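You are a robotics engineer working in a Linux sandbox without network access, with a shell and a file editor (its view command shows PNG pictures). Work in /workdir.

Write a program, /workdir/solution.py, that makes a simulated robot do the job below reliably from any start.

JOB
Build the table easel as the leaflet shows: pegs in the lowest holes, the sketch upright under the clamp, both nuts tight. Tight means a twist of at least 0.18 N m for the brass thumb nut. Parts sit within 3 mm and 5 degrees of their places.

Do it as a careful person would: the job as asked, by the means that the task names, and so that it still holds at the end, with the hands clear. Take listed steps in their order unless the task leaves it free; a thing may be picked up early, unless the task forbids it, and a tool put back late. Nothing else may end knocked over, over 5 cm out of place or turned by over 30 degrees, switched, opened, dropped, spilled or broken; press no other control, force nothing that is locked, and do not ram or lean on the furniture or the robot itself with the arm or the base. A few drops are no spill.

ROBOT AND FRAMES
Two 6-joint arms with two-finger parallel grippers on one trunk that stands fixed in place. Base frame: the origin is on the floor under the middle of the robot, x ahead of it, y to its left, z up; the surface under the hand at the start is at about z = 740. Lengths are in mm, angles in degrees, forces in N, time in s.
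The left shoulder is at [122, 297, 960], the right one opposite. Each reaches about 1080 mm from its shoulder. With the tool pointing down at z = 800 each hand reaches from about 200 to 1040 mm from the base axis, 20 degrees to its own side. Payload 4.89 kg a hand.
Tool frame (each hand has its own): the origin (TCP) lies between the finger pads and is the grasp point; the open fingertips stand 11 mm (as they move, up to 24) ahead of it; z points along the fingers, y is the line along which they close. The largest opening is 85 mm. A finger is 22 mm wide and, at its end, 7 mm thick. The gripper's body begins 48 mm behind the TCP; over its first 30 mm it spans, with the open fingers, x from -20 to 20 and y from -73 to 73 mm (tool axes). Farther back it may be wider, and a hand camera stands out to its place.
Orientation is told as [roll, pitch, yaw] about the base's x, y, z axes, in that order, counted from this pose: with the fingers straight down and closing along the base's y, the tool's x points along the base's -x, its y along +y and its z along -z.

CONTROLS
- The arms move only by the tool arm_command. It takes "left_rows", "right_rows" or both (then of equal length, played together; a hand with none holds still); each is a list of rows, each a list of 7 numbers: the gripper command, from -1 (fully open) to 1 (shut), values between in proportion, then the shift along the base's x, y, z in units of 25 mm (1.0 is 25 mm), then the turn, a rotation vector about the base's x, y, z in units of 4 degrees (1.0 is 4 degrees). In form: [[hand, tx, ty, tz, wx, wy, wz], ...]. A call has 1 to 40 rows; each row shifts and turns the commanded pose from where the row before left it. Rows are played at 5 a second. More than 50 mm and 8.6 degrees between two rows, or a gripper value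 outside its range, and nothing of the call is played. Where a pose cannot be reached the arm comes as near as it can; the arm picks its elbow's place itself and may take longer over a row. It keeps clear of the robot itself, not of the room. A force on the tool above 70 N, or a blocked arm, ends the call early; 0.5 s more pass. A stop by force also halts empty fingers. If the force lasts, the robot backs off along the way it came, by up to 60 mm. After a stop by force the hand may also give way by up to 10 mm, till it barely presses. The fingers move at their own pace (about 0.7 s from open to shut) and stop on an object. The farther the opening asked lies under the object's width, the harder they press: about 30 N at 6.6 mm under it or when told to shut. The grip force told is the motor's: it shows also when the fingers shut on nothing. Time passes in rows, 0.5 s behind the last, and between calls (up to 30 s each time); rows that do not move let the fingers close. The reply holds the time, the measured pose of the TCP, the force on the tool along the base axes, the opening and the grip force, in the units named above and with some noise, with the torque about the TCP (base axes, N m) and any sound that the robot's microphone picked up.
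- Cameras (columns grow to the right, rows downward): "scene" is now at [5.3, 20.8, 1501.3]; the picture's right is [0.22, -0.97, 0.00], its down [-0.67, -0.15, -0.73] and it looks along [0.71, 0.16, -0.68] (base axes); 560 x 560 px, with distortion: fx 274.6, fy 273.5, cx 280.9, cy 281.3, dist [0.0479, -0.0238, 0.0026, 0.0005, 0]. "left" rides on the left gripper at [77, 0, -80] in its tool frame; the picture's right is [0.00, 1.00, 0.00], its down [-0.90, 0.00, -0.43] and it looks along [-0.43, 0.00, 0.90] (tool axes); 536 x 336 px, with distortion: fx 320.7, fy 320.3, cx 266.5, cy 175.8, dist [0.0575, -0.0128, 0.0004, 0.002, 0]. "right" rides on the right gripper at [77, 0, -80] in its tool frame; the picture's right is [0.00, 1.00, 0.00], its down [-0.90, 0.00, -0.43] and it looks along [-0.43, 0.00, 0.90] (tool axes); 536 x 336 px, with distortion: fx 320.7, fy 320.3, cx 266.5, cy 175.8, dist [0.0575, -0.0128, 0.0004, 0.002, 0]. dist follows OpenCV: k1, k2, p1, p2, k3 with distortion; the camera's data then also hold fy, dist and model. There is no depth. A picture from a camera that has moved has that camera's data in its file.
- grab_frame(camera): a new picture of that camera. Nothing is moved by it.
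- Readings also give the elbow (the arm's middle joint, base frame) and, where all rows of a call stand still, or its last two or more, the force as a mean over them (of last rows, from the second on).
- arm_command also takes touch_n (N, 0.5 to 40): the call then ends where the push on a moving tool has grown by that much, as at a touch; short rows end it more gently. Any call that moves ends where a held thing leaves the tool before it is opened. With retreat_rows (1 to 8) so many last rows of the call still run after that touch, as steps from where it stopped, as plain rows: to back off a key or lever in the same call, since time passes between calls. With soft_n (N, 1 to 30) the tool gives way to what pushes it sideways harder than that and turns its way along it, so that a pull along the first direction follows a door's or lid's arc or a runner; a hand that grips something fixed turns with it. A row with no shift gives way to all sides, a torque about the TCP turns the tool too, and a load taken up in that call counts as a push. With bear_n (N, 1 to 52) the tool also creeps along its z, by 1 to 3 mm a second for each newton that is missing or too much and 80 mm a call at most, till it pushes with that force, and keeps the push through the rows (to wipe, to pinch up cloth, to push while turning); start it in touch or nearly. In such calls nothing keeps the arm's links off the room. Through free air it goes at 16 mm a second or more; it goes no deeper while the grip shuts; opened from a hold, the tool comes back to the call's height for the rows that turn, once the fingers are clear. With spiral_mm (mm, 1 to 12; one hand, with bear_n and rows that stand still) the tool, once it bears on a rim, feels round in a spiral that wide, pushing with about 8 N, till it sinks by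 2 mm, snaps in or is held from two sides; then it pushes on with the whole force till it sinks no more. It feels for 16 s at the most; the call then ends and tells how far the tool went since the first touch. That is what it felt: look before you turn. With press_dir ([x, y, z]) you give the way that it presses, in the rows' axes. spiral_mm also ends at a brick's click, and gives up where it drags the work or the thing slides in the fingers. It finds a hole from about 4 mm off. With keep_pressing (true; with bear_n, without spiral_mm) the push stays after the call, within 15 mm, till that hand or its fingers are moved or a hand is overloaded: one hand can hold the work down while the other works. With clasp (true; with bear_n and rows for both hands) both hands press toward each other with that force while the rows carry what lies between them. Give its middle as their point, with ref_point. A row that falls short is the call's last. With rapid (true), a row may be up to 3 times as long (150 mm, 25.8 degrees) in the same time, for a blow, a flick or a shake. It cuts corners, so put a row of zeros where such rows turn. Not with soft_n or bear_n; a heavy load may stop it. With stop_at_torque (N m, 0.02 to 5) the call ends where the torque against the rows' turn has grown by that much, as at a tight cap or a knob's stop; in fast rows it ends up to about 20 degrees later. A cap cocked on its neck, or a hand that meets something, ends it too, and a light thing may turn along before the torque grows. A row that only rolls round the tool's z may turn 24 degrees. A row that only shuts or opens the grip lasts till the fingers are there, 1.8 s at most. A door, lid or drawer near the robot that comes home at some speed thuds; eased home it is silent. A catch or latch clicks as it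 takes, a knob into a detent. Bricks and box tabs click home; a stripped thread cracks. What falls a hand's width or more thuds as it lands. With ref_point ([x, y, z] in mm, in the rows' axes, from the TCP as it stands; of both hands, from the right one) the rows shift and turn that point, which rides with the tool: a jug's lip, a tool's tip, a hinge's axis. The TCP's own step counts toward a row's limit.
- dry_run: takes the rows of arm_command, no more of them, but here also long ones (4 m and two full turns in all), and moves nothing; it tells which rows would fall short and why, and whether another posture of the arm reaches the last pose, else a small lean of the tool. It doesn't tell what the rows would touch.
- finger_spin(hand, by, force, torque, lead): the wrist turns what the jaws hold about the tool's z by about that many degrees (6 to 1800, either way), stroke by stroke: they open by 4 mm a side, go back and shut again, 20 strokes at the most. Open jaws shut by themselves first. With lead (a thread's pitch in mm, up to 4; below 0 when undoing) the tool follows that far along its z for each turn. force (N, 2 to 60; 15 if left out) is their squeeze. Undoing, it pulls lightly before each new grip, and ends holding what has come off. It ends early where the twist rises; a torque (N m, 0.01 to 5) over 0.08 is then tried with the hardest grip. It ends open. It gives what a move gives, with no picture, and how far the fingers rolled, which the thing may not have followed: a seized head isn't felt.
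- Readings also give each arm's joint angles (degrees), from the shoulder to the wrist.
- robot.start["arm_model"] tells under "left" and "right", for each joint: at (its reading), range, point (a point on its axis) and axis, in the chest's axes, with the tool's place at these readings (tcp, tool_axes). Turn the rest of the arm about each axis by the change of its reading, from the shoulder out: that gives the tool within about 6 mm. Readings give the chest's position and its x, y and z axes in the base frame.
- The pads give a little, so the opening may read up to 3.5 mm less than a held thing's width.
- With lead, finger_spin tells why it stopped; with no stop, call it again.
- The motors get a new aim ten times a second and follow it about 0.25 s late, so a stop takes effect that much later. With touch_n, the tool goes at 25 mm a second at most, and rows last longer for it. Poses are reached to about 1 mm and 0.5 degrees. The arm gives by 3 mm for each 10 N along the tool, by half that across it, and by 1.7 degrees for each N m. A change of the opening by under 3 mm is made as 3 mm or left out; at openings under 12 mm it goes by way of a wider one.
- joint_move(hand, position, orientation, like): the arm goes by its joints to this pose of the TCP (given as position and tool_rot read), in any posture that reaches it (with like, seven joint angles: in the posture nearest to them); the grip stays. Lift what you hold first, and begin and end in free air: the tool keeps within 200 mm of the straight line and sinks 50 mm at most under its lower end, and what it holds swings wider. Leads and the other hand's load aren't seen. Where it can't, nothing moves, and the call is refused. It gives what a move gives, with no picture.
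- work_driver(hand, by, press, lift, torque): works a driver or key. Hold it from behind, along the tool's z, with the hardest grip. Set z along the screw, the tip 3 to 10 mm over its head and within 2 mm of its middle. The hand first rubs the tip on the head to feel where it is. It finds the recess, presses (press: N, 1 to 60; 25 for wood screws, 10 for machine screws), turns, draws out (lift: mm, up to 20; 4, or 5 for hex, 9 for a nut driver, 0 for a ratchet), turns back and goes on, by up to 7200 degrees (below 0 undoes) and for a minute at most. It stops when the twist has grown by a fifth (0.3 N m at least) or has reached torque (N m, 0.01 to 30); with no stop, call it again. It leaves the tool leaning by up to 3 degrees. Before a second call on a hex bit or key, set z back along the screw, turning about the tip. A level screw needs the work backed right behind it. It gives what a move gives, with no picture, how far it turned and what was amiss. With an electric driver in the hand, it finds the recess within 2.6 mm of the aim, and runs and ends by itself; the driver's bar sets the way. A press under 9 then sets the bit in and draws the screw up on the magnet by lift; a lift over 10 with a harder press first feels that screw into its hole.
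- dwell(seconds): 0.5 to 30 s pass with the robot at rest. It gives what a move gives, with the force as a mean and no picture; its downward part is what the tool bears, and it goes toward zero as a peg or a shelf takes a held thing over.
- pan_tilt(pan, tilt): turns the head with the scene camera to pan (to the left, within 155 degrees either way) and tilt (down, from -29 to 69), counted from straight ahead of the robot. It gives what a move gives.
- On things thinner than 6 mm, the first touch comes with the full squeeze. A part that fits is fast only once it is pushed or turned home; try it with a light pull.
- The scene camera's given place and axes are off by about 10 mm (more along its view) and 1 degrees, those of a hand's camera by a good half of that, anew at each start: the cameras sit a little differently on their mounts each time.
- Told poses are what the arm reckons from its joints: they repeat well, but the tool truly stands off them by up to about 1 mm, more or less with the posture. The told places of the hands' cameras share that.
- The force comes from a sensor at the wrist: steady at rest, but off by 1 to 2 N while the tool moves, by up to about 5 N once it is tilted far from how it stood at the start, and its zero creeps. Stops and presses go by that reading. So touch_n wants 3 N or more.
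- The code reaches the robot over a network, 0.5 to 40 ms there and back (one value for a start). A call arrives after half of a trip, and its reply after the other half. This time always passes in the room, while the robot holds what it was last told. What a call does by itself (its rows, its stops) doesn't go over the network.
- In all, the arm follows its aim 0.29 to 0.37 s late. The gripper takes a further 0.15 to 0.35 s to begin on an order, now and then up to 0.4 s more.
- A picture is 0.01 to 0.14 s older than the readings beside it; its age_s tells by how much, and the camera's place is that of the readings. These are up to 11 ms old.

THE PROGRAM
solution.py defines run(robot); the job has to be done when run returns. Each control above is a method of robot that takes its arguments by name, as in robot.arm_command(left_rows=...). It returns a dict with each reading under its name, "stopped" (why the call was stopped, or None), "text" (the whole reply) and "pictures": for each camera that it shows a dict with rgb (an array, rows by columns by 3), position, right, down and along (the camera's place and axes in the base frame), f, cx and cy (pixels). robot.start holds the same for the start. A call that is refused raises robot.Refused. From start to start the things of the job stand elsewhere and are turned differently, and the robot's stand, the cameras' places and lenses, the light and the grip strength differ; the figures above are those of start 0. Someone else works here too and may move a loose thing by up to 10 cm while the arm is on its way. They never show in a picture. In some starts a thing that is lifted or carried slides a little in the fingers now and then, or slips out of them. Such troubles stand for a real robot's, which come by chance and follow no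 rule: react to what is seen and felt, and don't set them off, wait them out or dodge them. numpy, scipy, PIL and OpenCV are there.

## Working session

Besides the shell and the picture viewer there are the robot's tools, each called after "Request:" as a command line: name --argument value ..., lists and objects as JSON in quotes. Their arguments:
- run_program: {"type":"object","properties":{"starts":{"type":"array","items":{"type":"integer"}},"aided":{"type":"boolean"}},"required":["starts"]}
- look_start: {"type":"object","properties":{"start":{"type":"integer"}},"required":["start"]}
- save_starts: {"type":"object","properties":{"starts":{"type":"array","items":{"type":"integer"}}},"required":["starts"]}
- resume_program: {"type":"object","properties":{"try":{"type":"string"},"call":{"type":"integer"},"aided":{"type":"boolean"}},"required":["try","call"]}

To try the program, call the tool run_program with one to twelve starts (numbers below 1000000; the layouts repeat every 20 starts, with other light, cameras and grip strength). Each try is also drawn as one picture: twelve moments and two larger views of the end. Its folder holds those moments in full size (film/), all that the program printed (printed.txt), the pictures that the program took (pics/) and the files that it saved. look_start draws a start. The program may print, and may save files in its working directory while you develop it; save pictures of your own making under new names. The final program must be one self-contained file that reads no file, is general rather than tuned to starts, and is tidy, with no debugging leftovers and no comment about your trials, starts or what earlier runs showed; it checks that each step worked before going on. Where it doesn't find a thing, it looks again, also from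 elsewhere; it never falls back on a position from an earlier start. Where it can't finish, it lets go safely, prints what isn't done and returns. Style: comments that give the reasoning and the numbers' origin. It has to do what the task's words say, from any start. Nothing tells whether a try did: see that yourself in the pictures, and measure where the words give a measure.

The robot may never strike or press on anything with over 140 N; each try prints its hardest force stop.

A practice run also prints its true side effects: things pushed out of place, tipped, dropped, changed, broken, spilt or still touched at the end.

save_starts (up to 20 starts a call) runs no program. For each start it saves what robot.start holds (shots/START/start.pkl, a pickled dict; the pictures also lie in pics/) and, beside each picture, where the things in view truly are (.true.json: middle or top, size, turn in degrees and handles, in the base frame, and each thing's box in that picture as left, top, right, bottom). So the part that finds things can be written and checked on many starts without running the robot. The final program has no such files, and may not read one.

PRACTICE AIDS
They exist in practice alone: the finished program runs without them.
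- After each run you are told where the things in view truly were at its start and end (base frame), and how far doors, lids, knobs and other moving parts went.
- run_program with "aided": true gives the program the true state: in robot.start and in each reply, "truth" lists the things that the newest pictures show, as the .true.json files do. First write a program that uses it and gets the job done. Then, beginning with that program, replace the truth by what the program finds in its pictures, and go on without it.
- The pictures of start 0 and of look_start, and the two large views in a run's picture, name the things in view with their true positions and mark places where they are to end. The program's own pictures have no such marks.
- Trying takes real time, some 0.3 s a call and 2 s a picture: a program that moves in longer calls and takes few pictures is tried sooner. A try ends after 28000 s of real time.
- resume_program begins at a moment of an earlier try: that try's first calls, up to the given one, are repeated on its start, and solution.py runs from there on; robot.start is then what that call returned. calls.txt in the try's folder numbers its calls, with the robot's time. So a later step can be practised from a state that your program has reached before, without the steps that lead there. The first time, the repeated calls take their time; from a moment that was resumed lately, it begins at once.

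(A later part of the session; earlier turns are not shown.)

Request:
run_program --starts '[260,261,262,263,264,265,266,267,268,269,270,271]'

```text
start 260: the program ran to its end; ended at 1021 s after 463 calls; force stops 0; side effects: none; picture: runs/095_start260/film.png
truly, at the start (base frame, mm): easel base middle [752.0, 100.0, 770.0], turned 88.0 degrees; canvas ledge middle [644.0, 440.0, 749.0], turned -88.0 degrees; sketched canvas middle [778.0, -161.0, 811.0], turned -98.0 degrees; canvas clamp middle [729.0, 328.0, 749.0], turned -80.0 degrees; top rail middle [807.0, 420.0, 746.0], turned -88.0 degrees; steel water cup middle [534.0, 151.0, 765.0], turned -10.0 degrees; easel upright middle [515.0, 489.0, 748.0], turned 4.0 degrees; ledge peg middle [927.0, -76.0, 764.0], turned 23.0 degrees; brass washer middle [533.0, -111.0, 769.0], turned -97.0 degrees; easel upright middle [579.0, 470.0, 748.0], turned -2.0 degrees; ledge peg middle [609.0, -35.0, 764.0], turned -93.0 degrees; brass washer middle [527.0, -166.0, 769.0], turned -97.0 degrees; brass thumb nut middle [514.0, -240.0, 767.0], turned -97.0 degrees; brass thumb nut middle [569.0, -246.0, 767.0], turned -97.0 degrees; small parts block middle [549.0, -183.0, 754.0], turned -97.0 degrees; canvas holder middle [778.0, -161.0, 755.0], turned -98.0 degrees
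truly, at the end (base frame, mm): easel base middle [656.0, 110.0, 770.0], turned -100.0 degrees; canvas ledge middle [685.0, 105.0, 845.0], turned -100.0 degrees; sketched canvas middle [691.0, 105.0, 912.0], turned -100.0 degrees; canvas clamp middle [711.0, 101.0, 976.0], turned -100.0 degrees; top rail middle [725.0, 98.0, 998.0], turned 80.0 degrees; steel water cup middle [592.0, 38.0, 774.0], turned -50.0 degrees; easel upright middle [692.0, 44.0, 888.0], turned -100.0 degrees; ledge peg middle [664.0, 48.0, 831.0], turned 130.0 degrees; easel upright middle [713.0, 161.0, 888.0], turned -100.0 degrees; ledge peg middle [685.0, 166.0, 831.0], turned -118.0 degrees; brass thumb nut middle [737.0, 156.0, 1014.0], turned -110.0 degrees; brass thumb nut middle [716.0, 39.0, 1014.0], turned -137.0 degrees
The easel is built.

start 261: the program ran to its end; ended at 1240 s after 576 calls; force stops 0; side effects: none; picture: runs/095_start261/film.png
truly, at the start (base frame, mm): easel base middle [820.0, -38.0, 770.0], turned -57.0 degrees; canvas ledge middle [789.0, 325.0, 749.0], turned -91.0 degrees; sketched canvas middle [934.0, -282.0, 811.0], turned -60.0 degrees; canvas clamp middle [879.0, 247.0, 749.0], turned -99.0 degrees; top rail middle [975.0, 246.0, 746.0], turned -88.0 degrees; steel water cup middle [635.0, -282.0, 765.0], turned 2.0 degrees; easel upright middle [635.0, 279.0, 748.0], turned 1.0 degrees; ledge peg middle [653.0, -72.0, 764.0], turned 18.0 degrees; brass washer middle [737.0, -239.0, 769.0], turned -83.0 degrees; easel upright middle [686.0, 250.0, 748.0], turned 0.0 degrees; ledge peg middle [637.0, -152.0, 764.0], turned 119.0 degrees; brass washer middle [744.0, -294.0, 769.0], turned -83.0 degrees; brass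 thumb nut middle [750.0, -369.0, 767.0], turned -83.0 degrees; brass thumb nut middle [806.0, -361.0, 767.0], turned -83.0 degrees; small parts block middle [770.0, -305.0, 754.0], turned -83.0 degrees
truly, at the end (base frame, mm): easel base middle [664.0, -1.0, 770.0], turned -90.0 degrees; canvas ledge middle [694.0, 0.0, 845.0], turned -90.0 degrees; sketched canvas middle [700.0, 0.0, 912.0], turned -90.0 degrees; canvas clamp middle [720.0, 0.0, 976.0], turned -90.0 degrees; top rail middle [734.0, 0.0, 998.0], turned -90.0 degrees; steel water cup middle [615.0, -83.0, 774.0], turned -28.0 degrees; easel upright middle [711.0, -60.0, 888.0], turned -90.0 degrees; ledge peg middle [684.0, -60.0, 831.0], turned -95.0 degrees; brass washer middle [735.0, 59.0, 1005.0], turned -175.0 degrees; easel upright middle [711.0, 59.0, 888.0], turned -90.0 degrees; ledge peg middle [683.0, 59.0, 831.0], turned 73.0 degrees; brass washer middle [735.0, -60.0, 1005.0], turned -160.0 degrees; brass thumb nut middle [736.0, 59.0, 1014.0], turned -76.0 degrees; brass thumb nut middle [736.0, -60.0, 1014.0], turned 178.0 degrees
While setting the base: the base has slipped out of the fingers.
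While fitting the nut: the fingers did not close on the nut.
The easel is built.

start 262: the program ran to its end; ended at 1245 s after 560 calls; force stops 0; side effects: none; picture: runs/095_start262/film.png
truly, at the start (base frame, mm): easel base middle [864.0, -30.0, 770.0], turned -2.0 degrees; canvas ledge middle [744.0, 293.0, 749.0], turned -91.0 degrees; sketched canvas middle [898.0, -240.0, 811.0], turned -118.0 degrees; canvas clamp middle [908.0, 265.0, 749.0], turned -95.0 degrees; top rail middle [805.0, 100.0, 746.0], turned 169.0 degrees; steel water cup middle [670.0, 77.0, 765.0], turned 1.0 degrees; easel upright middle [594.0, 305.0, 748.0], turned 0.0 degrees; ledge peg middle [685.0, -205.0, 764.0], turned -137.0 degrees; brass washer middle [677.0, -278.0, 769.0], turned -87.0 degrees; easel upright middle [665.0, 318.0, 748.0], turned 6.0 degrees; ledge peg middle [690.0, -41.0, 764.0], turned -59.0 degrees; brass washer middle [679.0, -333.0, 769.0], turned -87.0 degrees; brass thumb nut middle [679.0, -408.0, 767.0], turned -87.0 degrees; brass thumb nut middle [735.0, -405.0, 767.0], turned -87.0 degrees; small parts block middle [704.0, -346.0, 754.0], turned -87.0 degrees; canvas holder middle [898.0, -240.0, 755.0], turned -118.0 degrees
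truly, at the end (base frame, mm): easel base middle [615.0, -50.0, 770.0], turned -90.0 degrees; canvas ledge middle [645.0, -50.0, 845.0], turned -90.0 degrees; sketched canvas middle [649.0, -50.0, 912.0], turned -90.0 degrees; canvas clamp middle [670.0, -50.0, 976.0], turned -90.0 degrees; top rail middle [684.0, -51.0, 998.0], turned -90.0 degrees; steel water cup middle [565.0, -132.0, 774.0], turned -29.0 degrees; easel upright middle [662.0, 10.0, 888.0], turned -91.0 degrees; ledge peg middle [634.0, -110.0, 831.0], turned 80.0 degrees; easel upright middle [661.0, -110.0, 888.0], turned -91.0 degrees; brass thumb nut middle [686.0, 10.0, 1014.0], turned -138.0 degrees; brass thumb nut middle [685.0, -110.0, 1014.0], turned -105.0 degrees
While setting the base: the base is not where it was.
The easel is built.

start 263: the program ran to its end; ended at 1106 s after 507 calls; force stops 0; side effects: none; picture: runs/095_start263/film.png
truly, at the start (base frame, mm): easel base middle [697.0, 21.0, 770.0], turned -61.0 degrees; canvas ledge middle [695.0, 394.0, 749.0], turned 89.0 degrees; sketched canvas middle [832.0, -257.0, 811.0], turned -76.0 degrees; canvas clamp middle [789.0, 333.0, 749.0], turned -89.0 degrees; top rail middle [853.0, 297.0, 746.0], turned -91.0 degrees; steel water cup middle [726.0, -384.0, 765.0], turned -4.0 degrees; easel upright middle [537.0, 342.0, 748.0], turned 12.0 degrees; ledge peg middle [878.0, -40.0, 764.0], turned -96.0 degrees; brass washer middle [568.0, -176.0, 769.0], turned -89.0 degrees; easel upright middle [610.0, 311.0, 748.0], turned 2.0 degrees; ledge peg middle [899.0, -111.0, 764.0], turned 118.0 degrees; brass washer middle [569.0, -231.0, 769.0], turned -89.0 degrees; brass thumb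 nut middle [567.0, -306.0, 767.0], turned -89.0 degrees; brass thumb nut middle [623.0, -305.0, 767.0], turned -89.0 degrees; small parts block middle [593.0, -246.0, 754.0], turned -89.0 degrees; easel leaflet middle [988.0, 316.0, 873.0], turned -90.0 degrees
truly, at the end (base frame, mm): easel base middle [596.0, 0.0, 770.0], turned -90.0 degrees; canvas ledge middle [626.0, 1.0, 845.0], turned -90.0 degrees; sketched canvas middle [631.0, 1.0, 912.0], turned -90.0 degrees; canvas clamp middle [651.0, 0.0, 976.0], turned -90.0 degrees; top rail middle [665.0, 0.0, 998.0], turned 90.0 degrees; steel water cup middle [546.0, -82.0, 774.0], turned -33.0 degrees; easel upright middle [642.0, 60.0, 888.0], turned -90.0 degrees; ledge peg middle [615.0, 60.0, 831.0], turned 102.0 degrees; easel upright middle [643.0, -59.0, 888.0], turned -90.0 degrees; ledge peg middle [615.0, -59.0, 831.0], turned -85.0 degrees; brass thumb nut middle [667.0, 60.0, 1014.0], turned 174.0 degrees; brass thumb nut middle [668.0, -59.0, 1014.0], turned -103.0 degrees
The easel is built.

start 264: the program ran to its end; ended at 1165 s after 509 calls; force stops 0; side effects: none; picture: runs/095_start264/film.png
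truly, at the start (base frame, mm): easel base middle [846.0, 64.0, 770.0], turned -88.0 degrees; canvas ledge middle [810.0, 353.0, 749.0], turned -107.0 degrees; sketched canvas middle [860.0, -167.0, 811.0], turned -92.0 degrees; canvas clamp middle [907.0, 445.0, 749.0], turned 89.0 degrees; top rail middle [965.0, 323.0, 746.0], turned 90.0 degrees; steel water cup middle [645.0, 161.0, 765.0], turned -95.0 degrees; easel upright middle [635.0, 396.0, 748.0], turned 5.0 degrees; ledge peg middle [1038.0, 72.0, 764.0], turned -67.0 degrees; brass washer middle [700.0, -121.0, 769.0], turned -92.0 degrees; easel upright middle [708.0, 421.0, 748.0], turned 4.0 degrees; ledge peg middle [619.0, -163.0, 764.0], turned 67.0 degrees; brass washer middle [698.0, -176.0, 769.0], turned -92.0 degrees; brass thumb nut middle [691.0, -250.0, 767.0], turned -92.0 degrees; brass thumb nut middle [747.0, -252.0, 767.0], turned -92.0 degrees; small parts block middle [721.0, -191.0, 754.0], turned -92.0 degrees; canvas holder middle [860.0, -167.0, 755.0], turned -92.0 degrees
truly, at the end (base frame, mm): easel base middle [665.0, 101.0, 770.0], turned -90.0 degrees; canvas ledge middle [695.0, 101.0, 845.0], turned -90.0 degrees; sketched canvas middle [700.0, 101.0, 912.0], turned -90.0 degrees; canvas clamp middle [721.0, 101.0, 976.0], turned -90.0 degrees; top rail middle [735.0, 101.0, 998.0], turned 90.0 degrees; steel water cup middle [615.0, 19.0, 774.0], turned -65.0 degrees; easel upright middle [712.0, 41.0, 888.0], turned -90.0 degrees; ledge peg middle [684.0, 41.0, 831.0], turned 88.0 degrees; easel upright middle [712.0, 160.0, 888.0], turned -90.0 degrees; ledge peg middle [684.0, 160.0, 831.0], turned -69.0 degrees; brass thumb nut middle [737.0, 160.0,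 1014.0], turned -100.0 degrees; brass thumb nut middle [736.0, 41.0, 1014.0], turned -94.0 degrees
The easel is built.

start 265: the program ran to its end; ended at 1084 s after 491 calls; force stops 0; side effects: none; picture: runs/095_start265/film.png
truly, at the start (base frame, mm): easel base middle [932.0, 49.0, 770.0], turned -175.0 degrees; canvas ledge middle [689.0, 314.0, 749.0], turned -86.0 degrees; sketched canvas middle [866.0, -170.0, 811.0], turned -80.0 degrees; canvas clamp middle [839.0, 271.0, 749.0], turned -84.0 degrees; top rail middle [857.0, 476.0, 746.0], turned -99.0 degrees; steel water cup middle [735.0, 88.0, 765.0], turned 91.0 degrees; easel upright middle [583.0, 435.0, 748.0], turned -1.0 degrees; ledge peg middle [561.0, -305.0, 764.0], turned 68.0 degrees; brass washer middle [588.0, -52.0, 769.0], turned -105.0 degrees; easel upright middle [627.0, 383.0, 748.0], turned 1.0 degrees; ledge peg middle [698.0, -189.0, 764.0], turned -15.0 degrees; brass washer middle [574.0, -106.0, 769.0], turned -105.0 degrees; brass thumb nut middle [551.0, -177.0, 767.0], turned -105.0 degrees; brass thumb nut middle [605.0, -191.0, 767.0], turned -105.0 degrees; small parts block middle [593.0, -126.0, 754.0], turned -105.0 degrees
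truly, at the end (base frame, mm): easel base middle [585.0, 129.0, 770.0], turned -80.0 degrees; canvas ledge middle [615.0, 134.0, 845.0], turned -80.0 degrees; sketched canvas middle [620.0, 133.0, 912.0], turned -80.0 degrees; canvas clamp middle [640.0, 139.0, 976.0], turned -80.0 degrees; top rail middle [654.0, 141.0, 998.0], turned 100.0 degrees; steel water cup middle [551.0, 40.0, 774.0], turned 11.0 degrees; easel upright middle [642.0, 79.0, 888.0], turned -80.0 degrees; ledge peg middle [615.0, 74.0, 831.0], turned -133.0 degrees; brass washer middle [645.0, 200.0, 1005.0], turned -15.0 degrees; easel upright middle [621.0, 196.0, 888.0], turned -80.0 degrees; ledge peg middle [594.0, 192.0, 831.0], turned 138.0 degrees; brass thumb nut middle [645.0, 201.0, 1014.0], turned -95.0 degrees; brass thumb nut middle [666.0, 83.0, 1014.0], turned -95.0 degrees
The easel is built.

start 266: the program ran to its end; ended at 1154 s after 519 calls; force stops 0; side effects: none; picture: runs/095_start266/film.png
truly, at the start (base frame, mm): easel base middle [816.0, 26.0, 770.0], turned -82.0 degrees; canvas ledge middle [752.0, 315.0, 749.0], turned -89.0 degrees; sketched canvas middle [828.0, -266.0, 811.0], turned -109.0 degrees; canvas clamp middle [822.0, 295.0, 749.0], turned -90.0 degrees; top rail middle [879.0, 314.0, 746.0], turned -90.0 degrees; steel water cup middle [669.0, 1.0, 765.0], turned -102.0 degrees; easel upright middle [575.0, 291.0, 748.0], turned 7.0 degrees; ledge peg middle [767.0, -135.0, 764.0], turned -99.0 degrees; brass washer middle [640.0, -261.0, 769.0], turned -90.0 degrees; easel upright middle [639.0, 329.0, 748.0], turned 5.0 degrees; ledge peg middle [695.0, -151.0, 764.0], turned 86.0 degrees; brass washer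 middle [640.0, -316.0, 769.0], turned -90.0 degrees; brass thumb nut middle [636.0, -391.0, 767.0], turned -90.0 degrees; brass thumb nut middle [692.0, -391.0, 767.0], turned -90.0 degrees; small parts block middle [664.0, -331.0, 754.0], turned -90.0 degrees; canvas holder middle [828.0, -266.0, 755.0], turned -109.0 degrees
truly, at the end (base frame, mm): easel base middle [615.0, 3.0, 770.0], turned -92.0 degrees; canvas ledge middle [645.0, 1.0, 845.0], turned -92.0 degrees; sketched canvas middle [650.0, 1.0, 912.0], turned -92.0 degrees; canvas clamp middle [671.0, 1.0, 976.0], turned -92.0 degrees; top rail middle [685.0, 1.0, 998.0], turned 88.0 degrees; steel water cup middle [563.0, -78.0, 774.0], turned -87.0 degrees; easel upright middle [660.0, -58.0, 888.0], turned -92.0 degrees; ledge peg middle [633.0, -58.0, 831.0], turned 87.0 degrees; easel upright middle [664.0, 61.0, 888.0], turned -92.0 degrees; ledge peg middle [636.0, 62.0, 831.0], turned -99.0 degrees; brass thumb nut middle [688.0, 60.0, 1014.0], turned 103.0 degrees; brass thumb nut middle [685.0, -59.0, 1014.0], turned -95.0 degrees
While fitting the rail: the rail has slipped out of the fingers.
The easel is built.

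start 267: the program ran to its end; ended at 1104 s after 482 calls; force stops 0; side effects: none; picture: runs/095_start267/film.png
truly, at the start (base frame, mm): easel base middle [677.0, -16.0, 770.0], turned -66.0 degrees; canvas ledge middle [650.0, 279.0, 749.0], turned -86.0 degrees; sketched canvas middle [709.0, -315.0, 811.0], turned -109.0 degrees; canvas clamp middle [726.0, 270.0, 749.0], turned -90.0 degrees; top rail middle [802.0, 309.0, 746.0], turned -73.0 degrees; steel water cup middle [470.0, -336.0, 765.0], turned 32.0 degrees; easel upright middle [497.0, 214.0, 748.0], turned 9.0 degrees; ledge peg middle [833.0, -71.0, 764.0], turned 4.0 degrees; brass washer middle [553.0, -217.0, 769.0], turned -93.0 degrees; easel upright middle [581.0, 326.0, 748.0], turned -4.0 degrees; ledge peg middle [866.0, -226.0, 764.0], turned -84.0 degrees; brass washer middle [550.0, -272.0, 769.0], turned -93.0 degrees; brass thumb nut middle [543.0, -347.0, 767.0], turned -93.0 degrees; brass thumb nut middle [599.0, -349.0, 767.0], turned -93.0 degrees; canvas holder middle [709.0, -315.0, 755.0], turned -109.0 degrees; small parts block middle [574.0, -288.0, 754.0], turned -93.0 degrees
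truly, at the end (base frame, mm): easel base middle [606.0, -50.0, 770.0], turned -90.0 degrees; canvas ledge middle [635.0, -50.0, 846.0], turned -90.0 degrees; sketched canvas middle [641.0, -50.0, 912.0], turned -90.0 degrees; canvas clamp middle [661.0, -50.0, 976.0], turned -90.0 degrees; top rail middle [675.0, -51.0, 998.0], turned 89.0 degrees; steel water cup middle [555.0, -132.0, 774.0], turned -57.0 degrees; easel upright middle [652.0, -110.0, 888.0], turned -90.0 degrees; easel upright middle [653.0, 9.0, 888.0], turned -90.0 degrees; ledge peg middle [625.0, -110.0, 831.0], turned 85.0 degrees; brass thumb nut middle [678.0, 9.0, 1014.0], turned 17.0 degrees; brass thumb nut middle [677.0, -110.0, 1014.0], turned -100.0 degrees
The easel is built.

start 268: the program ran to its end; ended at 1120 s after 525 calls; force stops 0; side effects: none; picture: runs/095_start268/film.png
truly, at the start (base frame, mm): easel base middle [692.0, -49.0, 770.0], turned 160.0 degrees; canvas ledge middle [723.0, 120.0, 749.0], turned 179.0 degrees; sketched canvas middle [800.0, -282.0, 811.0], turned -69.0 degrees; canvas clamp middle [715.0, 286.0, 749.0], turned -109.0 degrees; top rail middle [811.0, 295.0, 746.0], turned -85.0 degrees; steel water cup middle [491.0, 28.0, 765.0], turned -113.0 degrees; easel upright middle [476.0, 262.0, 748.0], turned 8.0 degrees; ledge peg middle [869.0, -120.0, 764.0], turned -12.0 degrees; brass washer middle [617.0, -220.0, 769.0], turned -96.0 degrees; easel upright middle [536.0, 330.0, 748.0], turned -1.0 degrees; ledge peg middle [522.0, -54.0, 764.0], turned 177.0 degrees; brass washer middle [611.0, -274.0, 769.0], turned -96.0 degrees; brass thumb nut middle [599.0, -349.0, 767.0], turned -96.0 degrees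; brass thumb nut middle [654.0, -355.0, 767.0], turned -96.0 degrees; small parts block middle [633.0, -292.0, 754.0], turned -96.0 degrees; easel leaflet middle [975.0, 201.0, 873.0], turned -97.0 degrees
truly, at the end (base frame, mm): easel base middle [635.0, -50.0, 770.0], turned -90.0 degrees; canvas ledge middle [665.0, -51.0, 845.0], turned -90.0 degrees; sketched canvas middle [670.0, -52.0, 912.0], turned -90.0 degrees; canvas clamp middle [691.0, -50.0, 976.0], turned -90.0 degrees; top rail middle [705.0, -51.0, 998.0], turned 90.0 degrees; steel water cup middle [585.0, -132.0, 774.0], turned 156.0 degrees; easel upright middle [682.0, 9.0, 888.0], turned -90.0 degrees; ledge peg middle [654.0, -110.0, 831.0], turned 88.0 degrees; brass washer middle [706.0, 10.0, 1005.0], turned -162.0 degrees; easel upright middle [682.0, -110.0, 888.0], turned -90.0 degrees; ledge peg middle [654.0, 9.0, 831.0], turned 89.0 degrees; brass washer middle [705.0, -110.0, 1005.0], turned 16.0 degrees; brass thumb nut middle [707.0, 9.0, 1014.0], turned 15.0 degrees; brass thumb nut middle [706.0, -110.0, 1014.0], turned -101.0 degrees
The easel is built.

start 269: the program ran to its end; ended at 1057 s after 473 calls; force stops 0; side effects: none; picture: runs/095_start269/film.png
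truly, at the start (base frame, mm): easel base middle [631.0, 122.0, 770.0], turned -179.0 degrees; canvas ledge middle [907.0, 143.0, 749.0], turned 162.0 degrees; sketched canvas middle [904.0, -28.0, 811.0], turned -100.0 degrees; canvas clamp middle [737.0, 431.0, 749.0], turned -78.0 degrees; top rail middle [846.0, 450.0, 746.0], turned -82.0 degrees; steel water cup middle [543.0, -47.0, 765.0], turned 104.0 degrees; easel upright middle [532.0, 382.0, 748.0], turned 5.0 degrees; ledge peg middle [534.0, 13.0, 764.0], turned 11.0 degrees; brass washer middle [633.0, -59.0, 769.0], turned -89.0 degrees; easel upright middle [656.0, 430.0, 748.0], turned 2.0 degrees; ledge peg middle [790.0, -22.0, 764.0], turned 148.0 degrees; brass washer middle [634.0, -114.0, 769.0], turned -89.0 degrees; brass thumb nut middle [631.0, -189.0, 767.0], turned -89.0 degrees; brass thumb nut middle [687.0, -188.0, 767.0], turned -89.0 degrees; small parts block middle [658.0, -128.0, 754.0], turned -89.0 degrees; canvas holder middle [904.0, -28.0, 755.0], turned -100.0 degrees
truly, at the end (base frame, mm): easel base middle [615.0, 131.0, 770.0], turned -71.0 degrees; canvas ledge middle [643.0, 141.0, 845.0], turned -70.0 degrees; sketched canvas middle [648.0, 143.0, 912.0], turned -70.0 degrees; canvas clamp middle [668.0, 150.0, 976.0], turned -70.0 degrees; top rail middle [681.0, 154.0, 998.0], turned 109.0 degrees; steel water cup middle [596.0, 37.0, 774.0], turned 154.0 degrees; easel upright middle [679.0, 90.0, 888.0], turned -71.0 degrees; ledge peg middle [613.0, 194.0, 831.0], turned 111.0 degrees; easel upright middle [639.0, 203.0, 888.0], turned -71.0 degrees; ledge peg middle [653.0, 81.0, 831.0], turned -65.0 degrees; brass thumb nut middle [663.0, 211.0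, 1014.0], turned -83.0 degrees; brass thumb nut middle [703.0, 99.0, 1014.0], turned -83.0 degrees
The easel is built.

start 270: the program ran to its end; ended at 1154 s after 504 calls; force stops 0; side effects: none; picture: runs/095_start270/film.png
truly, at the start (base frame, mm): easel base middle [947.0, 27.0, 770.0], turned -166.0 degrees; canvas ledge middle [679.0, 411.0, 749.0], turned -89.0 degrees; sketched canvas middle [806.0, -231.0, 811.0], turned -88.0 degrees; canvas clamp middle [777.0, 324.0, 749.0], turned -83.0 degrees; top rail middle [845.0, 370.0, 746.0], turned -90.0 degrees; steel water cup middle [663.0, -22.0, 765.0], turned -105.0 degrees; easel upright middle [576.0, 402.0, 748.0], turned 2.0 degrees; ledge peg middle [558.0, -217.0, 764.0], turned 132.0 degrees; brass washer middle [664.0, -141.0, 769.0], turned -100.0 degrees; easel upright middle [625.0, 399.0, 748.0], turned 0.0 degrees; ledge peg middle [599.0, 99.0, 764.0], turned 5.0 degrees; brass washer middle [654.0, -195.0, 769.0], turned -100.0 degrees; brass thumb nut middle [637.0, -269.0, 767.0], turned -100.0 degrees; brass thumb nut middle [692.0, -278.0, 767.0], turned -100.0 degrees; small parts block middle [675.0, -214.0, 754.0], turned -100.0 degrees; canvas holder middle [806.0, -231.0, 755.0], turned -88.0 degrees
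truly, at the end (base frame, mm): easel base middle [596.0, 80.0, 770.0], turned -90.0 degrees; canvas ledge middle [626.0, 80.0, 846.0], turned -90.0 degrees; sketched canvas middle [631.0, 80.0, 912.0], turned -90.0 degrees; canvas clamp middle [651.0, 81.0, 976.0], turned -90.0 degrees; top rail middle [665.0, 80.0, 998.0], turned 90.0 degrees; steel water cup middle [546.0, -1.0, 774.0], turned -103.0 degrees; easel upright middle [643.0, 21.0, 888.0], turned -90.0 degrees; ledge peg middle [615.0, 140.0, 831.0], turned 80.0 degrees; easel upright middle [642.0, 140.0, 888.0], turned -90.0 degrees; ledge peg middle [615.0, 21.0, 831.0], turned -154.0 degrees; brass thumb nut middle [667.0, 140.0, 1014.0], turned -105.0 degrees; brass thumb nut middle [667.0, 21.0, 1014.0], turned -39.0 degrees
The easel is built.

start 271: the program ran to its end; ended at 1225 s after 521 calls; force stops 0; side effects: none; picture: runs/095_start271/film.png
truly, at the start (base frame, mm): easel base middle [955.0, 42.0, 770.0], turned 179.0 degrees; canvas ledge middle [691.0, 379.0, 749.0], turned -96.0 degrees; sketched canvas middle [794.0, -204.0, 811.0], turned -75.0 degrees; canvas clamp middle [778.0, 351.0, 749.0], turned -84.0 degrees; top rail middle [849.0, 283.0, 746.0], turned -88.0 degrees; steel water cup middle [662.0, 98.0, 765.0], turned 145.0 degrees; easel upright middle [552.0, 381.0, 748.0], turned 14.0 degrees; ledge peg middle [736.0, 35.0, 764.0], turned -122.0 degrees; brass washer middle [632.0, -100.0, 769.0], turned -89.0 degrees; easel upright middle [627.0, 316.0, 748.0], turned 0.0 degrees; ledge peg middle [647.0, -314.0, 764.0], turned -147.0 degrees; brass washer middle [633.0, -155.0, 769.0], turned -89.0 degrees; brass thumb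 nut middle [631.0, -230.0, 767.0], turned -89.0 degrees; brass thumb nut middle [687.0, -229.0, 767.0], turned -89.0 degrees; small parts block middle [658.0, -170.0, 754.0], turned -89.0 degrees; canvas holder middle [794.0, -204.0, 755.0], turned -75.0 degrees
truly, at the end (base frame, mm): easel base middle [566.0, 110.0, 770.0], turned -90.0 degrees; canvas ledge middle [596.0, 111.0, 845.0], turned -90.0 degrees; sketched canvas middle [602.0, 110.0, 912.0], turned -90.0 degrees; canvas clamp middle [622.0, 110.0, 976.0], turned -90.0 degrees; top rail middle [636.0, 110.0, 998.0], turned 90.0 degrees; steel water cup middle [516.0, 29.0, 774.0], turned 121.0 degrees; easel upright middle [613.0, 50.0, 888.0], turned -90.0 degrees; ledge peg middle [586.0, 170.0, 831.0], turned -108.0 degrees; easel upright middle [614.0, 170.0, 888.0], turned -90.0 degrees; ledge peg middle [585.0, 51.0, 831.0], turned 72.0 degrees; brass thumb nut middle [638.0, 170.0, 1014.0], turned -109.0 degrees; brass thumb nut middle [638.0, 50.0, 1014.0], turned -107.0 degrees
While setting the base: the base has slipped out of the fingers.
The easel is built.
```

```bash
cd /workdir; python3 - <<'E'
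import cv2,glob,numpy as np,sys
sys.path.insert(0,'dev')
from mont import mont
ims=[]
for d in sorted(glob.glob('runs/095_start*')):
    f=sorted(glob.glob(d+'/pics/*.png'))[-3]
    im=np.ascontiguousarray(cv2.imread(f)[::-1,::-1])
    cv2.putText(im,d[-3:],(4,24),0,.8,(0,255,255),2)
    ims.append(im)
mont(ims,'/tmp/end095.png',cols=3,flip=False,scale=0.95)
D={260:((656,110,-100),(685,105),(691,105),(711,101),(725,98),(592,38)),
261:((664,-1,-90),(694,0),(700,0),(720,0),(734,0),(615,-83)),
262:((615,-50,-90),(645,-50),(649,-50),(670,-50),(684,-51),(565,-132)),
263:((596,0,-90),(626,1),(631,1),(651,0),(665,0),(546,-82)),
264:((665,101,-90),(695,101),(700,101),(721,101),(735,101),(615,19)),
265:((585,129,-80),(615,134),(620,133),(640,139),(654,141),(551,40)),
266:((615,3,-92),(645,1),(650,1),(671,1),(685,1),(563,-78)),
267:((606,-50,-90),(635,-50),(641,-50),(661,-50),(675,-51),(555,-132)),
268:((635,-50,-90),(665,-51),(670,-52),(691,-50),(705,-51),(585,-132)),
269:((615,131,-70.6),(643,141),(648,143),(668,150),(681,154),(596,37)),
270:((596,80,-90),(626,80),(631,80),(651,81),(665,80),(546,-1)),
271:((566,110,-90),(596,111),(602,110),(622,110),(636,110),(516,29))}
for s,v in D.items():
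    bx,by,yaw=v[0]; a=np.radians(yaw); R=np.array([[np.cos(a),np.sin(a)],[-np.sin(a),np.cos(a)]])
    print(s,*['%s(%.1f,%.1f)'%(k,*(R@(np.array(p)-[bx,by]))) for k,p in zip(('ledge','canvas','clamp','rail','cup'),v[1:])])
E
for d in runs/095*; do echo -n "$(grep -c finger_spin $d/calls.txt) "; done; echo; cmp solution.py dev/final_095.py && cmp solution.py runs/095_start271/solution.py && echo same; head -30 solution.py
```

```text
260 ledge(-0.1,29.4) canvas(-1.2,35.3) clamp(-0.7,55.7) rail(-0.2,70.0) cup(82.0,-50.5)
261 ledge(-1.0,30.0) canvas(-1.0,36.0) clamp(-1.0,56.0) rail(-1.0,70.0) cup(82.0,-49.0)
262 ledge(0.0,30.0) canvas(0.0,34.0) clamp(0.0,55.0) rail(1.0,69.0) cup(82.0,-50.0)
263 ledge(-1.0,30.0) canvas(-1.0,35.0) clamp(0.0,55.0) rail(0.0,69.0) cup(82.0,-50.0)
264 ledge(0.0,30.0) canvas(0.0,35.0) clamp(0.0,56.0) rail(0.0,70.0) cup(82.0,-50.0)
265 ledge(0.3,30.4) canvas(2.1,35.2) clamp(-0.3,55.9) rail(0.2,70.0) cup(81.7,-48.9)
266 ledge(1.0,30.1) canvas(0.8,35.0) clamp(0.0,56.0) rail(-0.4,70.0) cup(82.8,-49.1)
267 ledge(0.0,29.0) canvas(0.0,35.0) clamp(0.0,55.0) rail(1.0,69.0) cup(82.0,-51.0)
268 ledge(1.0,30.0) canvas(2.0,35.0) clamp(0.0,56.0) rail(1.0,70.0) cup(82.0,-50.0)
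269 ledge(-0.1,29.7) canvas(-0.4,35.1) clamp(-0.3,56.3) rail(0.2,69.9) cup(82.4,-49.1)
270 ledge(0.0,30.0) canvas(0.0,35.0) clamp(-1.0,55.0) rail(0.0,69.0) cup(81.0,-50.0)
271 ledge(-1.0,30.0) canvas(0.0,36.0) clamp(0.0,56.0) rail(0.0,70.0) cup(81.0,-50.0)
6 6 6 6 6 6 6 6 6 6 6 6 
same
"""Builds the table easel in the leaflet's order.

The hand cameras survey the table, and each part is found by its colour and then by fitting
its edges. The base is set where both arms reach well. Every part is looked at before it is
taken, measured in the fingers together with its mates, pressed home by feel, and looked at
again once it is let go. After any mishap the hands are freed and the table is surveyed anew.
"""
import collections
import contextlib
import copy
import functools
import itertools

import cv2
import numpy as np
from scipy import ndimage
from scipy.spatial.distance import cdist
from scipy.spatial.transform import Rotation

# ---------------------------------------------------------------------------
# Poses: 4 x 4 matrices, lengths in mm, angles in degrees.
# ---------------------------------------------------------------------------
X, Y, Z = np.eye(3)
inv = np.linalg.inv


def unit(v):
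    v = np.asarray(v, float)
    return v / np.linalg.norm(v, axis=-1, keepdims=True)
```

View /tmp/end095.png

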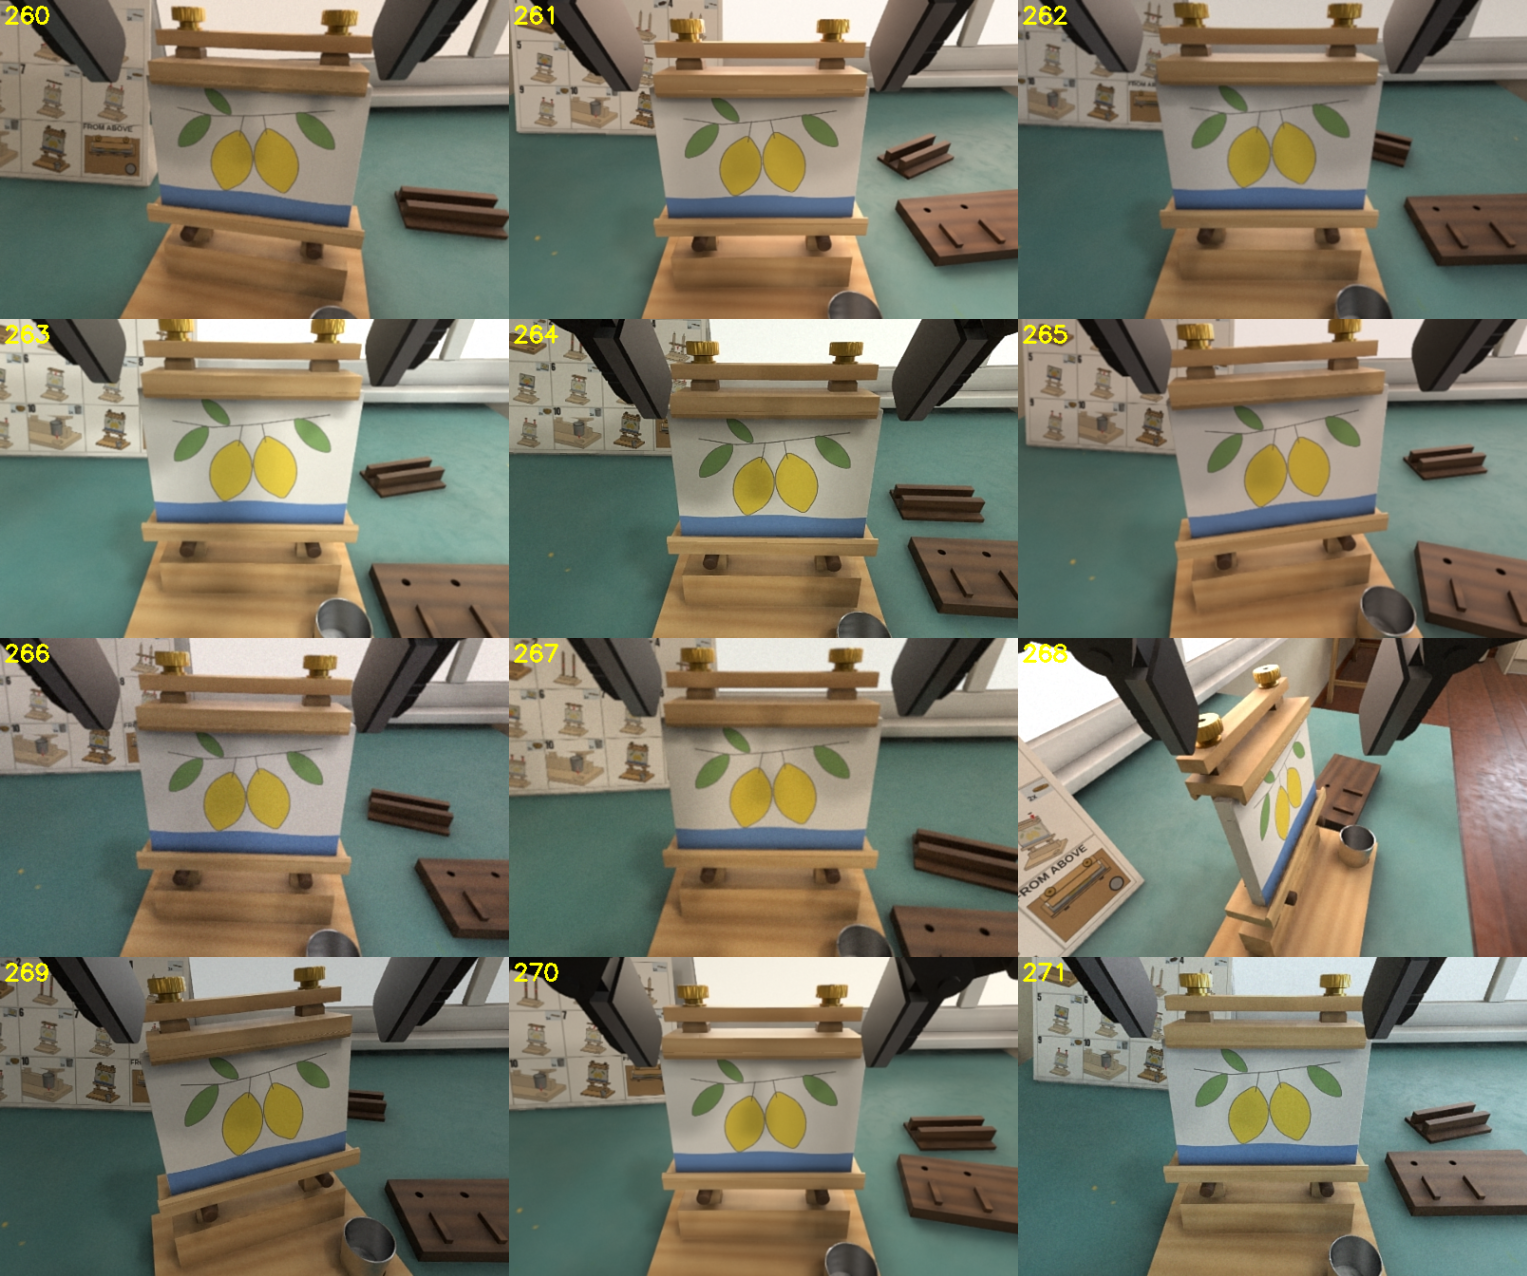

